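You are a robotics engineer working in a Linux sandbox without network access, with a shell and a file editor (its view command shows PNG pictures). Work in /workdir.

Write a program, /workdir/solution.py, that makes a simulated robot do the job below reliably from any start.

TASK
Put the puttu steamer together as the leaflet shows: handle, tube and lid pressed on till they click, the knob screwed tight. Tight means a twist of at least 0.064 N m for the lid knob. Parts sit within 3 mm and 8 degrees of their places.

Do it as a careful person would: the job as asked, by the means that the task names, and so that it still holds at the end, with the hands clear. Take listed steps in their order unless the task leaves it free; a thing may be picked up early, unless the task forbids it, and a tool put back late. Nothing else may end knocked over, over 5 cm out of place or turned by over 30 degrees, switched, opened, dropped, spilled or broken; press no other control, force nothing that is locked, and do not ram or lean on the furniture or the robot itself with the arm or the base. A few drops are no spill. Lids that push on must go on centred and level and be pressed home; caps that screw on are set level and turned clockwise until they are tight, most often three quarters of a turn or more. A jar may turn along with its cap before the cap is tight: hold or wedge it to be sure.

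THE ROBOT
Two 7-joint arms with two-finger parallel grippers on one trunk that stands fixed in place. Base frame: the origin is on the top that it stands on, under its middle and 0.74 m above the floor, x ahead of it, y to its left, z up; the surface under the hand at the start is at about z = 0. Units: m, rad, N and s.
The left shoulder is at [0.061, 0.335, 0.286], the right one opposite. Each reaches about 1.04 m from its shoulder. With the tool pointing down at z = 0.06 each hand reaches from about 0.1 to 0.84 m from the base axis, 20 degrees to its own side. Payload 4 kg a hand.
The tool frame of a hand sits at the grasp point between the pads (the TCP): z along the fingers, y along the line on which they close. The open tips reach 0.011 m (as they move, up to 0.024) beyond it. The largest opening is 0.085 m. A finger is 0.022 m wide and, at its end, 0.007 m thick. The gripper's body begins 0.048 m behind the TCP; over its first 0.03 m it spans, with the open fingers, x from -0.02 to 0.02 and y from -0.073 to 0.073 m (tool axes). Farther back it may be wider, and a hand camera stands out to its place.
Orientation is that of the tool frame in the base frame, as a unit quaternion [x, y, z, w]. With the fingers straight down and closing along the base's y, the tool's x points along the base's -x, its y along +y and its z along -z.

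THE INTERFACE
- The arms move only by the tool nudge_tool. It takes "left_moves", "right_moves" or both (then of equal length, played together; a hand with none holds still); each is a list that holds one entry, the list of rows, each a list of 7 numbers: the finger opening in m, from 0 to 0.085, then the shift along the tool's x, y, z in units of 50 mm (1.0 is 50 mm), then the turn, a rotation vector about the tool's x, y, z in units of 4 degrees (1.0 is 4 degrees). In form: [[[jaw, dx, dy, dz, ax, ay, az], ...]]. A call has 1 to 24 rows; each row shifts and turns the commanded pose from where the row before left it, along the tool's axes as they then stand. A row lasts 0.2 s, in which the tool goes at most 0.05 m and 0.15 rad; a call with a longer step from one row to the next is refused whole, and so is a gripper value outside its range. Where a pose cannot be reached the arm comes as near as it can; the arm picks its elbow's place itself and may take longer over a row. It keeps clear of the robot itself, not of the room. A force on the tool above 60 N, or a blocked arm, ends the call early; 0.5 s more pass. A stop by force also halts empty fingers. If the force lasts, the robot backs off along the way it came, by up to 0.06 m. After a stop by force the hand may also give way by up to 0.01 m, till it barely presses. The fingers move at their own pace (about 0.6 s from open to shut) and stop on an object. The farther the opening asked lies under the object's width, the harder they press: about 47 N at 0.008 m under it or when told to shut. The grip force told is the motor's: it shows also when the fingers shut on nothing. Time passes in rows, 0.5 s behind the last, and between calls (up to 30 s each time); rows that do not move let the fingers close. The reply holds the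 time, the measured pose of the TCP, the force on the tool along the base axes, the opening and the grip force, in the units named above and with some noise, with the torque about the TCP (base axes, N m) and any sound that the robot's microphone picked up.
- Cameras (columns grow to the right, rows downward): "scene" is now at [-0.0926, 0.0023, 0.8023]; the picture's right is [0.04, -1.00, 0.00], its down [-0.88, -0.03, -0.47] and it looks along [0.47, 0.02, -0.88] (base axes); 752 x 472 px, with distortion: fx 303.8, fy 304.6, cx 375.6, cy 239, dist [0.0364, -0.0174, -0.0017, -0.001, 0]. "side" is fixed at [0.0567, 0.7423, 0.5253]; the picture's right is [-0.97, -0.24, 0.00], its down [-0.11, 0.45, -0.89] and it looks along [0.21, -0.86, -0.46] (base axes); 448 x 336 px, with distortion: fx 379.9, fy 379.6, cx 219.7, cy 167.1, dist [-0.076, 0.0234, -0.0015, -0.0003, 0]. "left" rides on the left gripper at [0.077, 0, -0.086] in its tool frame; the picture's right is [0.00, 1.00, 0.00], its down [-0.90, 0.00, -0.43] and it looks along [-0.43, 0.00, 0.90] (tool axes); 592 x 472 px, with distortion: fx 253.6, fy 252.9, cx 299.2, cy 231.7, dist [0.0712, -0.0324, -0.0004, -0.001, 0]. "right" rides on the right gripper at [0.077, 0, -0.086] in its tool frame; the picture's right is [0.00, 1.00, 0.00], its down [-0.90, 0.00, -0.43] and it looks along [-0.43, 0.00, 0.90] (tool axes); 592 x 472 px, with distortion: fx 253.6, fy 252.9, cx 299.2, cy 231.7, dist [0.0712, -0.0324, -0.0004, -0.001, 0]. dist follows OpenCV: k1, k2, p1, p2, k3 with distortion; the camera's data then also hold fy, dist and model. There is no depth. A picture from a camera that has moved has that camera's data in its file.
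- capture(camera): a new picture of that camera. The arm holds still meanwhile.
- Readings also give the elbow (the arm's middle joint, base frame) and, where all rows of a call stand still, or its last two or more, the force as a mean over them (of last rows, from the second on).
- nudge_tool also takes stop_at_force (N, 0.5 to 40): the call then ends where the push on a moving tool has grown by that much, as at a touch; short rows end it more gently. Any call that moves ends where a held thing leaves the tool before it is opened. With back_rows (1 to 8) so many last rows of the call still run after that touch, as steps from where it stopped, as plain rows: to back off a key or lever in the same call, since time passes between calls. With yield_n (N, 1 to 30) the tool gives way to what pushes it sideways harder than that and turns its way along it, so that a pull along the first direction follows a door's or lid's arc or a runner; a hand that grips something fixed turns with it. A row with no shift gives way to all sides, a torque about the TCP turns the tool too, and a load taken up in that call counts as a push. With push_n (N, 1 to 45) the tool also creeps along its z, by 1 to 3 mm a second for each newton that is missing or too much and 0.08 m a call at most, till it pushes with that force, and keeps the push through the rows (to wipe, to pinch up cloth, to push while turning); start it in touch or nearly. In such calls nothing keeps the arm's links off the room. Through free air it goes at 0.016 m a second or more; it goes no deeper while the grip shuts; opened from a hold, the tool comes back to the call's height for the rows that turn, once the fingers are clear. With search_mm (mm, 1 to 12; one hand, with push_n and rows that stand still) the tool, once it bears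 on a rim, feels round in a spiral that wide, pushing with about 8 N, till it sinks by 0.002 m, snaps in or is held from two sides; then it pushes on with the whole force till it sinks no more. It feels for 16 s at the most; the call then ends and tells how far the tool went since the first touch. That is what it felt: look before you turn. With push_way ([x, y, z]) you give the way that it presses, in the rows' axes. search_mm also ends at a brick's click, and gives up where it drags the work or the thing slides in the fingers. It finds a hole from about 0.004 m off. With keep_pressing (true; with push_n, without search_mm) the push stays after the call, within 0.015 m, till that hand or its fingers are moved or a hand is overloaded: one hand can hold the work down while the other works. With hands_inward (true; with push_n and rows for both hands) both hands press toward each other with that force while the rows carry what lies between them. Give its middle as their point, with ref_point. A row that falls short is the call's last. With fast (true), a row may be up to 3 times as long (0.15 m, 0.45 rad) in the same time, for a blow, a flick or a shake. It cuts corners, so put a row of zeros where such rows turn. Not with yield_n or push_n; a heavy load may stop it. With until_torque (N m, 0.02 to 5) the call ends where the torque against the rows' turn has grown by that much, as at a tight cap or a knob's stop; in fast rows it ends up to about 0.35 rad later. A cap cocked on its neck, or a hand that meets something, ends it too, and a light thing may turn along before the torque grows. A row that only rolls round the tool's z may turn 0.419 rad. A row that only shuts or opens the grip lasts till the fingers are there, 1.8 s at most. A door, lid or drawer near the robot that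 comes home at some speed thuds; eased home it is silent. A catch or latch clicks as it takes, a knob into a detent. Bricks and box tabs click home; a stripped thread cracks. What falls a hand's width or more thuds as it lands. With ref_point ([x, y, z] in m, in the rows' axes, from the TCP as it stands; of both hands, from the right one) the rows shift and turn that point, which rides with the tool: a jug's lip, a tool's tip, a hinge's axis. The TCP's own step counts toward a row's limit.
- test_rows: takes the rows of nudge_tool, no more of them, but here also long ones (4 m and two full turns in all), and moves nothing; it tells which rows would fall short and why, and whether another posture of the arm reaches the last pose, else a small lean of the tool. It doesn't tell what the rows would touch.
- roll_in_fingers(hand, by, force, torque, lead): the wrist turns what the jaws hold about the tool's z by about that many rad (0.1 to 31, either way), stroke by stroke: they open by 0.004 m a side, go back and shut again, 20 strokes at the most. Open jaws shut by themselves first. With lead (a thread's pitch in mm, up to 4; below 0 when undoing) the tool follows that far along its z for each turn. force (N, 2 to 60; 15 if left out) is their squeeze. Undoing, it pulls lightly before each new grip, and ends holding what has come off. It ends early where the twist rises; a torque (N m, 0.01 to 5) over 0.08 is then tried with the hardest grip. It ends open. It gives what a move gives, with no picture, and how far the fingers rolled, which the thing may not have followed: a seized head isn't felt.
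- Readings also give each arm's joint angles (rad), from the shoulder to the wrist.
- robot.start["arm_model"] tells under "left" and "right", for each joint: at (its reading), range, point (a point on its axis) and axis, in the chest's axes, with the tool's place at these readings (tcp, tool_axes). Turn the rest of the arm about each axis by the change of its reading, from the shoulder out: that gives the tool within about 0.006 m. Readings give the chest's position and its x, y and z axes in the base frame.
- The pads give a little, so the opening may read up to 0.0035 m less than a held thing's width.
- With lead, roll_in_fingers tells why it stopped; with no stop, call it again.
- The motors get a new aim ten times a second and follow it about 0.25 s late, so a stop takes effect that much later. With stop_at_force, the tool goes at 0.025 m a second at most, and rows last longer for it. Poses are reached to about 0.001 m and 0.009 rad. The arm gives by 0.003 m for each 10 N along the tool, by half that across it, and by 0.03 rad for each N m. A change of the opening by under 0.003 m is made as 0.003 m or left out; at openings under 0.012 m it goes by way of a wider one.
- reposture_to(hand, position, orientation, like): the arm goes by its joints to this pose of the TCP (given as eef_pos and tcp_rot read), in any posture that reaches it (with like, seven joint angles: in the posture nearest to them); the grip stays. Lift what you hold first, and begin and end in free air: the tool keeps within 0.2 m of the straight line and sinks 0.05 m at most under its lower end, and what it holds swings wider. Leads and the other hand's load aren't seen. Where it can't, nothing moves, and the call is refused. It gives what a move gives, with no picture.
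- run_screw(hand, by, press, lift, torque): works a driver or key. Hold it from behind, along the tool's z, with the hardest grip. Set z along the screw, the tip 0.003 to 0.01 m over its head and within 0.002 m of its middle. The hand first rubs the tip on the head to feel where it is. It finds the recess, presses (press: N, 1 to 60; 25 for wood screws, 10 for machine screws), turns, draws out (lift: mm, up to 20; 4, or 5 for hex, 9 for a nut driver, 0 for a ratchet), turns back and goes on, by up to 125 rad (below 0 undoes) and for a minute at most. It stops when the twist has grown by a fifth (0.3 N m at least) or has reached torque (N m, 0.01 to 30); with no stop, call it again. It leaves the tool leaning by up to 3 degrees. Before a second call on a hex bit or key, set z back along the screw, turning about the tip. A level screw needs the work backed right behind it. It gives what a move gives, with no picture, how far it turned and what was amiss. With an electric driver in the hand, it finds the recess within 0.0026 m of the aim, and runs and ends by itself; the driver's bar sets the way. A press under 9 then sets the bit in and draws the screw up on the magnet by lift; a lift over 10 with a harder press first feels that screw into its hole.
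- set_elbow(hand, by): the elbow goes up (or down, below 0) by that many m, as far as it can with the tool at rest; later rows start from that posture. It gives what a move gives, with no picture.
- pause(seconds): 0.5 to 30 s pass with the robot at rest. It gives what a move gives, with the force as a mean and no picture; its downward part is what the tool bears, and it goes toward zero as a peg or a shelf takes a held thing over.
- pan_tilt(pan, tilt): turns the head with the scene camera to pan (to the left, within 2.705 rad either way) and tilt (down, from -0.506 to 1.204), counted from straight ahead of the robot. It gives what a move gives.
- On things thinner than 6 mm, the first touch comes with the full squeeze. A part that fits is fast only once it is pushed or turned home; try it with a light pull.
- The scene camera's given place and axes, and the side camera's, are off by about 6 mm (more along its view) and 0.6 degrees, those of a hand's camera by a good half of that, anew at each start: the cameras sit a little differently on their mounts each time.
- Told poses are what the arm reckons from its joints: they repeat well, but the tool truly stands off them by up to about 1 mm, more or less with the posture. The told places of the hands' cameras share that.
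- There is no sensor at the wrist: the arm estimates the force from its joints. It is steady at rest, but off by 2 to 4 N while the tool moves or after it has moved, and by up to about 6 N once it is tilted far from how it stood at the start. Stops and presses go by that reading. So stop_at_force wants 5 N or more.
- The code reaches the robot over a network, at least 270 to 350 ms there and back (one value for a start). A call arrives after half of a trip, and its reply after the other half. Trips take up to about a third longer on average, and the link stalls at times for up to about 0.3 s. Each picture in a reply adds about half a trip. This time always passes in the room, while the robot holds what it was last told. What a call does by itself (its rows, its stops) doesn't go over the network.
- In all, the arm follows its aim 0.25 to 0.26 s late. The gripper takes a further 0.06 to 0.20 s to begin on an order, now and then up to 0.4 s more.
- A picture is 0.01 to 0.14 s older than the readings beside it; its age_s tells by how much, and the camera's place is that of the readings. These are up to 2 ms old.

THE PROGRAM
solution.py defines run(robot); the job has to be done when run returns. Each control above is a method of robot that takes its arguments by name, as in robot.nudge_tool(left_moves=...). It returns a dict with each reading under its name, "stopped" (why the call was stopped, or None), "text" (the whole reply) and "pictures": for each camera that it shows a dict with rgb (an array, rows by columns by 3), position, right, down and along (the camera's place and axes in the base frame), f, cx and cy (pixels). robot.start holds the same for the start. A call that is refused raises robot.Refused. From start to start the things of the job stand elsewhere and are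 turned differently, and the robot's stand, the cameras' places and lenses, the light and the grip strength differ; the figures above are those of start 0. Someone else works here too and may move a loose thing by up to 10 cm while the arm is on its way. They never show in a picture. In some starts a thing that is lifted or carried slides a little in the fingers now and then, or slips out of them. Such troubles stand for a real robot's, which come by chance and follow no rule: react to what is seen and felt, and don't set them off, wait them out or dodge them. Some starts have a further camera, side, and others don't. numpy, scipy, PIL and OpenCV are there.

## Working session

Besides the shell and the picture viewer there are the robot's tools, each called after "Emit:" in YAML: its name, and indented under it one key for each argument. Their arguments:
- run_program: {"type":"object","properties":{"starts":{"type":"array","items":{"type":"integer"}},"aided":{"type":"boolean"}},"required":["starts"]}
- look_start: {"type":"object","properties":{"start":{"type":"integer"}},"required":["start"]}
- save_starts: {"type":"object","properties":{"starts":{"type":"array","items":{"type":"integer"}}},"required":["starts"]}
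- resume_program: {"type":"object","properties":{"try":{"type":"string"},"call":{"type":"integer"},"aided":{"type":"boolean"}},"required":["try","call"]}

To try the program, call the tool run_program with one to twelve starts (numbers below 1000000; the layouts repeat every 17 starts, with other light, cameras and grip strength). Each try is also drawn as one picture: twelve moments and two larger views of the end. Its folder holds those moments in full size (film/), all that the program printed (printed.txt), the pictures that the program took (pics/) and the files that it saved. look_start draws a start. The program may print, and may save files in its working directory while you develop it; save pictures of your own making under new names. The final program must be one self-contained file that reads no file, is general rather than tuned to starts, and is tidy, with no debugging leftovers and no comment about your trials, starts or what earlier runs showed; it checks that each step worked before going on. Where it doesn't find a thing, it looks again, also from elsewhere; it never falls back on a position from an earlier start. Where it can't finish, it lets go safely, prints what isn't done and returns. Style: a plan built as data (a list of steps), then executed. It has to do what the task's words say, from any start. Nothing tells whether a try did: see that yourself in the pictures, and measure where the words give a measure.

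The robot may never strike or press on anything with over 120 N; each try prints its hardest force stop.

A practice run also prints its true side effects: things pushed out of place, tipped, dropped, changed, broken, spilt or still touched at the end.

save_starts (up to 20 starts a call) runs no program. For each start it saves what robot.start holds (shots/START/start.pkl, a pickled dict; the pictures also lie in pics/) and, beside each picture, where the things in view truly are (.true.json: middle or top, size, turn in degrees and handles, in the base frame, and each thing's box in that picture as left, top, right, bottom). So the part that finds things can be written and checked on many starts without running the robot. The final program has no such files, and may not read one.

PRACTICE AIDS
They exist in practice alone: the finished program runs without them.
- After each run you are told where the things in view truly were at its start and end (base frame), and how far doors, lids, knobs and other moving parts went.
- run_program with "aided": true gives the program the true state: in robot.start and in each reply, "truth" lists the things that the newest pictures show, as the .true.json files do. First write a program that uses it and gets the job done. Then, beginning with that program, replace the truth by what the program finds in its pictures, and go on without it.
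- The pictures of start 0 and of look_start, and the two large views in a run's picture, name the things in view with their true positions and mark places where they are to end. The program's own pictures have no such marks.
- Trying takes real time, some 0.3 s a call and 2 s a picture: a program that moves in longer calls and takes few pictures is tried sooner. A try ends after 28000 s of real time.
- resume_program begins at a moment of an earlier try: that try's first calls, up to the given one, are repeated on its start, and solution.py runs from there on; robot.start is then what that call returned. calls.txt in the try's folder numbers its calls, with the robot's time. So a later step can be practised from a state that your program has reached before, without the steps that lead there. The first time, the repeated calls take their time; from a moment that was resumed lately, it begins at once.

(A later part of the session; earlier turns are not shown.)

View /tmp/m.png

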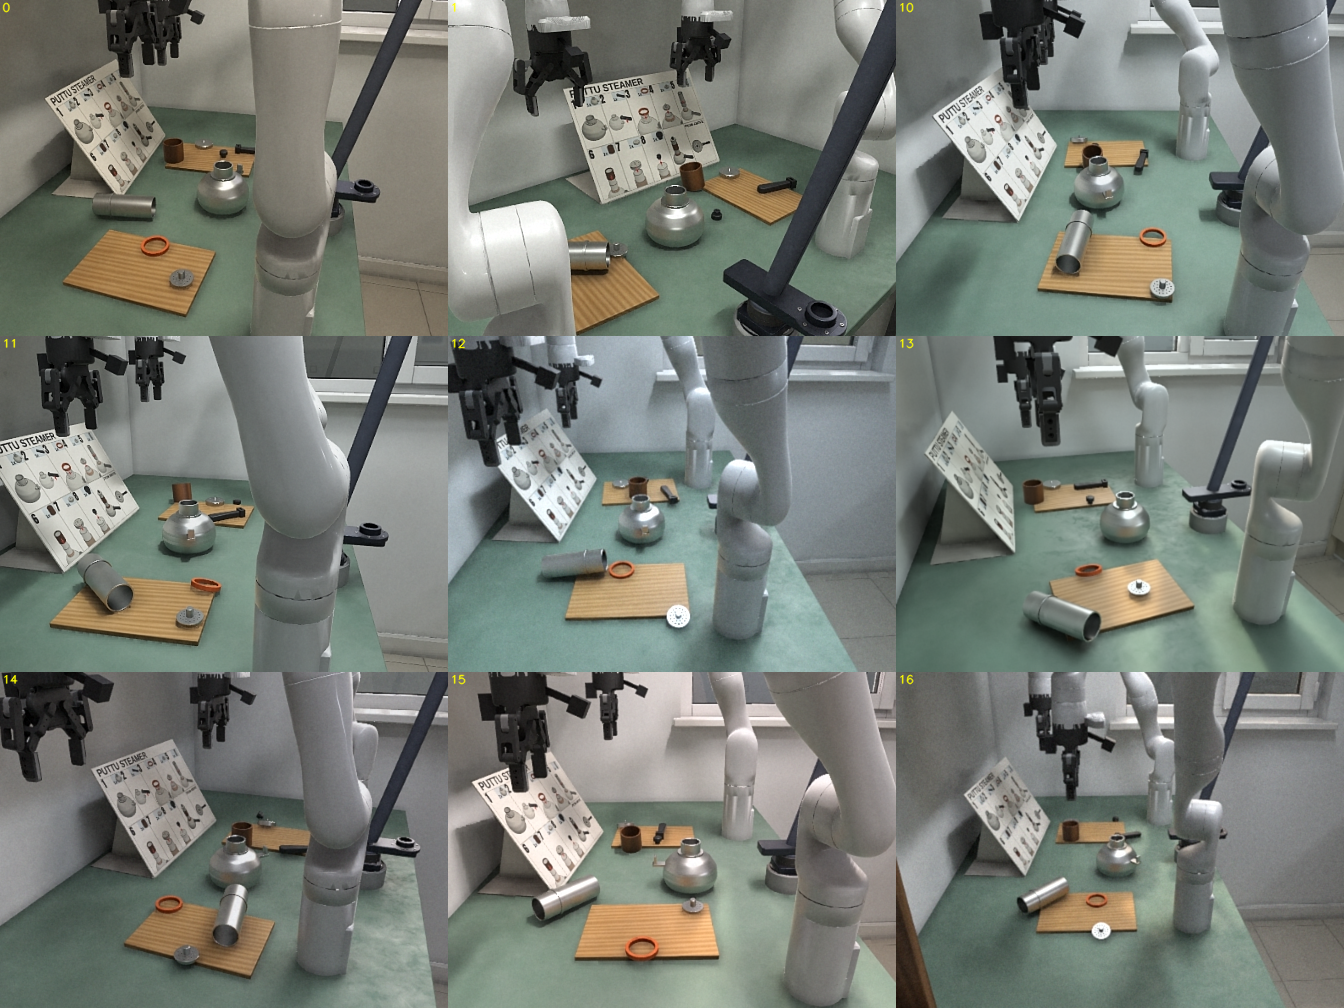

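```bash
cd /workdir; wc -l src/*.py dev/*.py; cat src/a_head.py src/b_solids.py src/c_parts.py
```

```text
   104 src/a_head.py
   205 src/b_solids.py
    88 src/c_parts.py
    79 src/d_kin.py
    82 src/e_hand.py
    71 src/f_room.py
   283 src/g_arm.py
   123 src/h_view.py
   125 src/i_fit.py
   132 src/j_search.py
    85 src/k_look.py
   170 src/l_eyes.py
   181 src/m_hands.py
   216 src/n_job.py
    47 src/o_plan.py
    41 dev/data.py
    59 dev/dry.py
    41 dev/e1.py
    51 dev/gather.py
    20 dev/label.py
    40 dev/lib0.py
    51 dev/lib1.py
    20 dev/meas.py
    38 dev/mock.py
    15 dev/mont.py
    16 dev/sheet.py
     7 dev/sub.py
    20 dev/worlds.py
  2410 total
import contextlib
import functools
import itertools
from collections import namedtuple

import cv2
import numpy as np
from scipy.spatial.distance import cdist
from scipy.spatial.transform import Rotation

MM = 0.001
DEG = np.pi / 180
X, Y, Z = np.eye(3)
HANDS = ("left", "right")


# ---------------------------------------------------------------- rigid poses

def length(v):
    return np.sqrt(np.einsum("...i,...i", v, v))


def unit(v):
    v = np.asarray(v, float)
    return v / np.maximum(length(v), 1e-12)[..., None]


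def pose(p=(0, 0, 0), R=np.eye(3)):
    """A pose, or a stack of them, from places and axes."""
    T = np.zeros(np.broadcast_shapes(np.shape(p)[:-1], np.shape(R)[:-2]) + (4, 4))
    T[..., :3, :3], T[..., :3, 3], T[..., 3, 3] = R, p, 1
    return T


def rotation(rotvec):
    return cv2.Rodrigues(np.asarray(rotvec, float).reshape(3, 1))[0]


def rotvec(R):
    return Rotation.from_matrix(R[:3, :3]).as_rotvec()


def turn(axis, angle):
    return pose(R=rotation(np.asarray(axis, float) * angle))


def twist(v):
    """The pose of a small motion: three shifts, then a rotation vector."""
    return pose(v[:3], rotation(v[3:6]))


def untwist(T):
    return np.r_[T[:3, 3], rotvec(T)]


def inverse(T):
    return pose(-T[:3, :3].T @ T[:3, 3], T[:3, :3].T)


def apply(T, points):
    return np.asarray(points) @ T[:3, :3].T + T[:3, 3]


def shifted(T, d):
    """One pose or a stack of them, moved by d in the base's axes."""
    return pose(T[..., :3, 3] + d, T[..., :3, :3])


def backed(T, distance):
    """One pose or a stack of them, moved back along its own z."""
    return T @ pose(-distance * Z)


def angle_between(a, b):
    return np.arccos(np.clip(np.sum(unit(a) * unit(b), axis=-1), -1, 1))


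def swing(a, b):
    """The least rotation that takes direction a to direction b."""
    axis = np.cross(a, b)
    if length(axis) < 1e-9:
        axis = np.cross(a, X if abs(unit(a)[0]) < 0.9 else Y)
    return rotation(unit(axis) * angle_between(a, b))


def frame(z, x):
    """Axes whose z is given and whose x is as near to the given x as can be."""
    z = unit(z)
    y = unit(np.cross(z, x))
    return np.stack(np.broadcast_arrays(np.cross(y, z), y, z), -1)


def heading(angle):
    return np.stack([np.cos(angle), np.sin(angle), 0.0 * angle], -1)


def gap(A, B):
    """The distance and the angle between two poses."""
    return length(A[:3, 3] - B[:3, 3]), length(rotvec(A[:3, :3].T @ B[:3, :3]))


def between(A, B, s):
    R = A[:3, :3] @ rotation(s * rotvec(A[:3, :3].T @ B[:3, :3]))
    return pose((1 - s) * A[:3, 3] + s * B[:3, 3], R)


# ---------------------------------------------------------------- solids

class Outline:
    """A plane figure (loops of corners, in m, solid on their left) with its signed distance."""

    RIM = 25 * MM

    def __init__(self, *loops):
        self.loops = [np.asarray(loop, float) for loop in loops]
        corners = np.vstack(self.loops)
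        self.low, self.high = corners.min(0) - self.RIM, corners.max(0) + self.RIM
        self.cell = max(0.2 * MM, np.sqrt(np.prod(self.high - self.low)) / 500)
        solid = np.zeros(np.ceil((self.high - self.low) / self.cell).astype(int)[::-1] + 2, np.uint8)
        cv2.fillPoly(solid, [np.round((loop - self.low) / self.cell * 16).astype(np.int32)
                             for loop in self.loops], 1, shift=4)
        outside, inside = (cv2.distanceTransform(m, cv2.DIST_L2, cv2.DIST_MASK_PRECISE)
                           for m in (1 - solid, solid))
        self.table = np.where(solid, 1 - inside, outside) * self.cell

    def distance(self, q):
        near = np.clip(q, self.low, self.high)
        cell = ((near - self.low) / self.cell + 0.5).astype(int)
        d, beyond = self.table[cell[..., 1], cell[..., 0]], length(q - near)
        return np.where(beyond > 0, np.sqrt(d * d + beyond * (beyond + 2 * self.RIM)), d)


def outward(a, b):
    d = unit(b - a)
    return np.stack([d[..., 1], -d[..., 0]], -1)


def spaced(a, b, pitch):
    count = int(np.ceil(length(b - a) / pitch))
    return a + np.outer((np.arange(count) + 0.5) / count, b - a)


class Lathe:
    """A solid of revolution about z, from the (radius, height) corners of its section in mm."""

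    def __init__(self, section):
        self.a = np.array(section, float) * MM
        self.b = np.roll(self.a, -1, 0)
        self.outline = Outline(np.where(self.a[:, :1] > 0, self.a, self.a - [5 * MM, 0]))

    def distance(self, p):
        return self.outline.distance(np.stack([np.hypot(p[..., 0], p[..., 1]), p[..., 2]], -1))

    @functools.cache
    def lines(self, pitch):
        """Rows of (angle, radius, height, normals before and after) on the rims, and of points on the flanks."""
        rims, flanks = [], []
        normals = outward(self.a, self.b)
        for a, b, before, n in zip(self.a, self.b, np.roll(normals, 1, 0), normals):
            if a[0] > 0:
                angles = np.linspace(0, 2 * np.pi, max(12, int(2 * np.pi * a[0] / pitch)), endpoint=False)
                rims += [(angle, *a, *before, *n) for angle in angles]
            if min(a[0], b[0]) > 0 and n[0] > 0.1:
                flanks += [(*p, *n) for p in spaced(a, b, pitch)]
        return np.array(rims).T, np.array(flanks).T

    def edges(self, eye, pitch):
        """Points, directions and outward normals of the sharp rims, and of the outline seen from eye."""
        (angle, r, z, ar, az, br, bz), (fr, fz, nr, nz) = self.lines(pitch)
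        out = eye[0] * np.cos(angle) + eye[1] * np.sin(angle) - r
        grazed = (ar * out + az * (eye[2] - z)) * (br * out + bz * (eye[2] - z)) < 0
        keep = grazed | (ar * br + az * bz < np.cos(35 * DEG))
        found = [self.ring(angle[keep], r[keep], z[keep], unit(np.c_[ar + br, az + bz][keep]).T)]
        c = (nr * fr - nz * (eye[2] - fz)) / (nr * max(np.hypot(*eye[:2]), 1e-6))
        ok = abs(c) < 0.98
        for side in (-1, 1):
            angle = np.arctan2(eye[1], eye[0]) + side * np.arccos(c[ok])
            found.append(self.ring(angle, fr[ok], fz[ok], (nr[ok], nz[ok]), (-nz[ok], nr[ok])))
        return [np.vstack(column) for column in zip(*found)]

    @staticmethod
    def ring(angle, r, z, normal=(0, 0), way=None):
        c, s, one = np.cos(angle), np.sin(angle), np.ones_like(angle)
        along = (-s, c, 0 * one) if way is None else (way[0] * c, way[0] * s, way[1] * one)
        return [np.column_stack(v) for v in
                ((r * c, r * s, z * one), along, (normal[0] * c, normal[0] * s, normal[1] * one))]

    def skin(self, pitch):
        section = np.vstack([self.a] + [spaced(a, b, pitch) for a, b in zip(self.a, self.b) if a[0] + b[0] > 0])
        return np.vstack([self.ring(np.linspace(0, 2 * np.pi, 1 + int(2 * np.pi * r / pitch), False), r, z)[0]
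                          for r, z in section])

    def pieces(self, pitch):
        """Sets of points whose hulls together hold the solid."""
        points = self.skin(pitch)
        cuts = np.linspace(points[:, 2].min(), points[:, 2].max(), 2 + len(self.a) // 5)
        return [points[(points[:, 2] > a - pitch) & (points[:, 2] < b + pitch)] for a, b in itertools.pairwise(cuts)]


class Prism:
    """A plane figure (loops of corners in mm) drawn out along z between two heights in mm."""

    def __init__(self, loops, low, high):
        self.outline = Outline(*(np.array(loop, float) * MM for loop in loops))
        self.low, self.high = low * MM, high * MM

    def distance(self, p):
        flat = self.outline.distance(p[..., :2])
        tall = np.maximum(self.low - p[..., 2], p[..., 2] - self.high)
        return np.minimum(np.maximum(flat, tall), 0) + np.hypot(np.maximum(flat, 0), np.maximum(tall, 0))

    @functools.cache
    def lines(self, pitch):
        found = []
        for loop in self.outline.loops:
            for before, a, b in zip(np.roll(loop, 1, 0), loop, np.roll(loop, -1, 0)):
                n, m = np.r_[outward(a, b), 0], np.r_[outward(before, a), 0]
                lines = [(np.r_[a, self.low], np.r_[b, self.low], n - Z),
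                         (np.r_[a, self.high], np.r_[b, self.high], n + Z)]
                if np.cross(m, n)[2] > 0.5:
                    lines.append((np.r_[a, self.low], np.r_[a, self.high], n + m))
                found += [(p, unit(q1 - q0), unit(normal))
                          for q0, q1, normal in lines for p in spaced(q0, q1, pitch)]
        return list(np.array(found).transpose(1, 0, 2))

    def edges(self, eye, pitch):
        return self.lines(pitch)

    def skin(self, pitch):
        corners = np.vstack(self.outline.loops)
        spans = zip(np.r_[corners.min(0), self.low], np.r_[corners.max(0), self.high])
        grid = np.stack(np.meshgrid(*(np.linspace(a, b, 2 + int((b - a) / pitch)) for a, b in spans)), -1)
        grid = grid.reshape(-1, 3)
        return np.vstack([grid[abs(self.distance(grid) + pitch / 2) < pitch / 2 + self.outline.cell],
                          self.lines(pitch)[0]])

    def pieces(self, pitch):
        return [np.vstack([self.lines(pitch)[0], *([(*p, self.low), (*p, self.high)] for p in self.outline.loops[0])])]


def rectangle(x0, x1, y0, y1):
    return [(x0, y0), (x1, y0), (x1, y1), (x0, y1)]


def block(x0, x1, y0, y1, z0, z1):
    return Prism([rectangle(x0, x1, y0, y1)], z0, z1)


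class Moved:
    """A solid at a pose."""

    def __init__(self, solid, T):
        self.solid, self.T, self.back = solid, T, inverse(T)

    def distance(self, p):
        return self.solid.distance(apply(self.back, p))

    def edges(self, eye, pitch):
        points, ways, normals = self.solid.edges(apply(self.back, eye), pitch)
        return apply(self.T, points), ways @ self.T[:3, :3].T, normals @ self.T[:3, :3].T

    def skin(self, pitch):
        return apply(self.T, self.solid.skin(pitch))

    def pieces(self, pitch):
        return [apply(self.T, piece) for piece in self.solid.pieces(pitch)]


class Shape:
    """A rigid thing made of solids."""

    def __init__(self, *solids, pitch=4 * MM):
        self.solids, self.skins = solids, {}
        self.points = self.skin(pitch)
        self.corners = [piece for s in solids for piece in s.pieces(2 * pitch)]
        self.centre = (self.points.min(0) + self.points.max(0)) / 2
        self.radius = length(self.points - self.centre).max() + MM

    def distance(self, p):
        return np.min([s.distance(p) for s in self.solids], 0)

    def edges(self, eye, pitch):
        return [np.vstack(column) for column in zip(*(s.edges(eye, pitch) for s in self.solids))]

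    def skin(self, pitch):
        if pitch not in self.skins:
            self.skins[pitch] = np.vstack([s.skin(pitch) for s in self.solids])
        return self.skins[pitch]

    def pieces(self, pitch):
        return self.corners

    def hides(self, points, eye):
        """Which points have some of this shape between them and the eye (all in its own axes)."""
        way = unit(eye - points)
        mid = np.sum((self.centre - points) * way, 1)
        room = self.radius ** 2 - np.sum((self.centre - points) ** 2, 1) + mid ** 2
        half = np.sqrt(np.maximum(room, 0))
        t, end = np.maximum(mid - half, 0), np.minimum(mid + half, length(eye - points))
        hidden = np.zeros(len(points), bool)
        live = np.flatnonzero((room > 0) & (t < end))
        for step in range(40):
            if not len(live):
                break
            d = self.distance(points[live] + way[live] * t[live, None])
            hidden[live] = d <= 0
            t[live] += np.maximum(d, (0.6 + 0.1 * step) * MM)
            live = live[(d > 0) & (t[live] < end[live])]
        return hidden


# ---------------------------------------------------------------- the steamer's parts (sizes in mm)

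def pipe(inner, outer, height):
    return Lathe([(inner, 0), (outer, 0), (outer, height), (inner, height)])


SHAPES = {
    "pot": Shape(
        Lathe([(0, 0), (42, 0), (52, 6), (60, 14), (64, 24), (65, 34), (63.6, 44), (60.3, 54), (54, 64), (47.5, 72),
               (36, 79), (28, 82), (30, 82), (30, 87.5), (23, 87.5), (23, 112), (20.2, 112), (20.2, 85.5), (0, 85.5)]),
        block(59, 88, -9, 9, 52.5, 57.7), block(79.4, 84.4, -7, 7, 57.7, 75.6)),
    "handle": Shape(
        Prism([rectangle(-8, 8, -13, 13), rectangle(-2.9, 2.9, -7.4, 7.4)[::-1]], 0, 22),
        Prism([[(8, -8), (93, -12.1), (102, -7), (102, 7), (93, 12.1), (8, 8)]], 0, 16)),
    "ring": Shape(pipe(23.2, 29, 9)),
    "disc": Shape(Lathe([(0, 0), (18.5, 0), (18.5, 6.7), (22.3, 6.7), (22.3, 9), (6, 9), (6, 25), (0, 25)])),
    "tube": Shape(Lathe([(23.4, 0), (26, 0), (26, 38), (28.4, 38), (28.4, 42.5), (26, 42.5), (26, 140), (23.4, 140)])),
    "sleeve": Shape(pipe(26.7, 30, 58)),
    "lid": Shape(Lathe([(26.4, 0), (29.4, 0), (29.4, 12), (2.5, 12), (2.5, 20), (0, 20), (0, 10), (26.4, 10)])),
    "knob": Shape(Lathe([(2.8, 0), (7.7, 0), (7.7, 10), (12.6, 10), (12.6, 19.7), (0, 22), (0, 9), (2.8, 9)])),
    "board": Shape(block(-85, 85, -125, 125, 0, 10), pitch=20 * MM),
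    "leaflet": Shape(Moved(Prism([[(0, 0), (191, 0), (135, 265)]], -210, 210), turn(X, 90 * DEG)), pitch=20 * MM),
}

FINISHES = {"leaflet": "paper", "pot": "steel", "tube": "steel", "ring": "orange", "sleeve": "brown",
            "handle": "black", "lid": "steel", "disc": "steel", "knob": "black", "board": "board"}
THINGS = ("leaflet", "pot", "tube", "ring", "sleeve", "handle", "lid", "disc", "knob")
STANDING = ("leaflet", "pot", "board")
ROUND = ("ring", "disc", "tube", "sleeve", "lid", "knob")


def swerve(name, A, B):
    """By how much two poses of a thing differ in their turn; a round part's turn about its own axis is none."""
    angle = angle_between(A[:3, 2], B[:3, 2]) if name in ROUND else gap(A, B)[1]
    return min(angle, np.pi - angle) if name in ("ring", "sleeve") else angle


def tipped(tilts, step):
    """The axes of a round part at these tilts, in directions a step apart (degrees)."""
    return [rotation(heading(angle) * tilt * DEG) for tilt in tilts
            for angle in np.linspace(0, 2 * np.pi, max(1, round(360 * np.sin(tilt * DEG) / step)), endpoint=False)]


def turned(yaws, rolls=(0,)):
    return [rotation(Z * yaw * DEG) @ rotation(X * roll * DEG) for roll in rolls for yaw in yaws]


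WAYS_TO_LIE = {
    "leaflet": turned(range(-18, 19, 3)), "board": turned(range(0, 180, 5)), "pot": turned(range(0, 360, 10)),
    "handle": turned(range(0, 360, 12), (0, 90, 180, 270)), "tube": tipped((0, 91, 180), 8),
    "ring": tipped((0, 18, 36), 16), "sleeve": tipped((0, 14, 90), 15), "lid": tipped((0, 18, 36, 90, 162), 18),
    "disc": tipped((0, 28, 60, 135, 160), 22), "knob": tipped((0, 25, 66, 90, 155, 180), 24),
}

# Where each part goes: how far out from the pot's axis; the height of its foot where it begins to engage, where it
# can be let go and where it is home; and by how much it may stand higher since it is soft.
Seat = namedtuple("Seat", "out entry loose home give", defaults=(0,))
SEATS = {name: Seat(*np.array(sizes) * MM) for name, sizes in {
    "handle": (82, 75.6, 61.5, 58), "ring": (0, 112, 109.5, 87.5, 3), "disc": (0, 112, 105.3, 105.3),
    "tube": (0, 114.3, 98, 97), "sleeve": (0, 237, 139.5, 139.5), "lid": (0, 237, 228.3, 227),
    "knob": (0, 248, 243.5, 239.5)}.items()}

# Where the pads may meet a thing: the point between them, its width there, the opening to come with, how far the
# tips go past the point, the fingers' leans from straight down (degrees, the most wanted first) and a cost.
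Pinch = namedtuple("Pinch", "point width opening bite leans cost closing way", defaults=(0, Y, -Z))
PINCHES = {
    "handle": [Pinch((0, 0, 15), 26, 46, 6, (0, 20, -20, 45, -45, 135, 180, 225)),
               Pinch((55, 0, 8), 21, 44, 4, (0, 45, -45, 135, 180, 225), 2),
               Pinch((55, 0, 8), 16, 40, 5, (0, 30, -30, 150, 180, 210), 2, Z, Y)],
    "ring": [Pinch((0, 26.1, 5), 7, 25, 2.7, (0,))],
    "disc": [Pinch((0, 0, 19), 12, 32, 6, (0, 20, 45, 70, 90)), Pinch((0, 0, 3), 37, 60, 3, (180, 160, 135), 2),
             Pinch((0, 0, 8), 44.6, 66, 4, (0, 30, 60, 90, 120, 150, 180), 3)],
    "tube": [Pinch((0, 0, 100), 52, 85, 12, (60, 75, 45, 90, 120)), Pinch((0, 0, 130), 52, 80, 10, (0, 25)),
             Pinch((0, 0, 72), 52, 85, 12, (75, 60, 90, 120), 1), Pinch((0, 0, 14), 52, 80, 10, (180, 135, 90), 2)],
    "sleeve": [Pinch((0, 0, 50), 60, 82, 8, (0, 25)), Pinch((0, 0, 36), 60, 85, 9, (45, 65, 90, 120), 1)],
    "lid": [Pinch((0, 0, 7), 58.8, 82, 4, (0, 180)), Pinch((0, 0, 7), 58.8, 82, 6, (45, 90, 135), 2)],
    "knob": [Pinch((0, 0, 16), 26, 46, 4.5, (0, 25, 45, 65)), Pinch((0, 0, 5), 15.4, 38, 2.5, (180, 160, 135), 2),
             Pinch((0, 0, 15), 26, 46, 4, (90, 135, 180), 3)],
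    "neck": [Pinch((0, 0, 102), 46, 70, 6, (25, 40, 55))],
    "stack": [Pinch((0, 0, 119), 52, 80, 10, (70, 80)), Pinch((0, 0, 212), 52, 80, 10, (90, 80), 1)],
}

# How the fingertips press a part home: their opening and the height of its top over its foot.
Press = namedtuple("Press", "opening top")
PRESSES = {"handle": Press(0, 22 * MM), "ring": Press(49 * MM, 8.5 * MM), "tube": Press(42 * MM, 140 * MM),
           "lid": Press(30 * MM, 12 * MM)}
```

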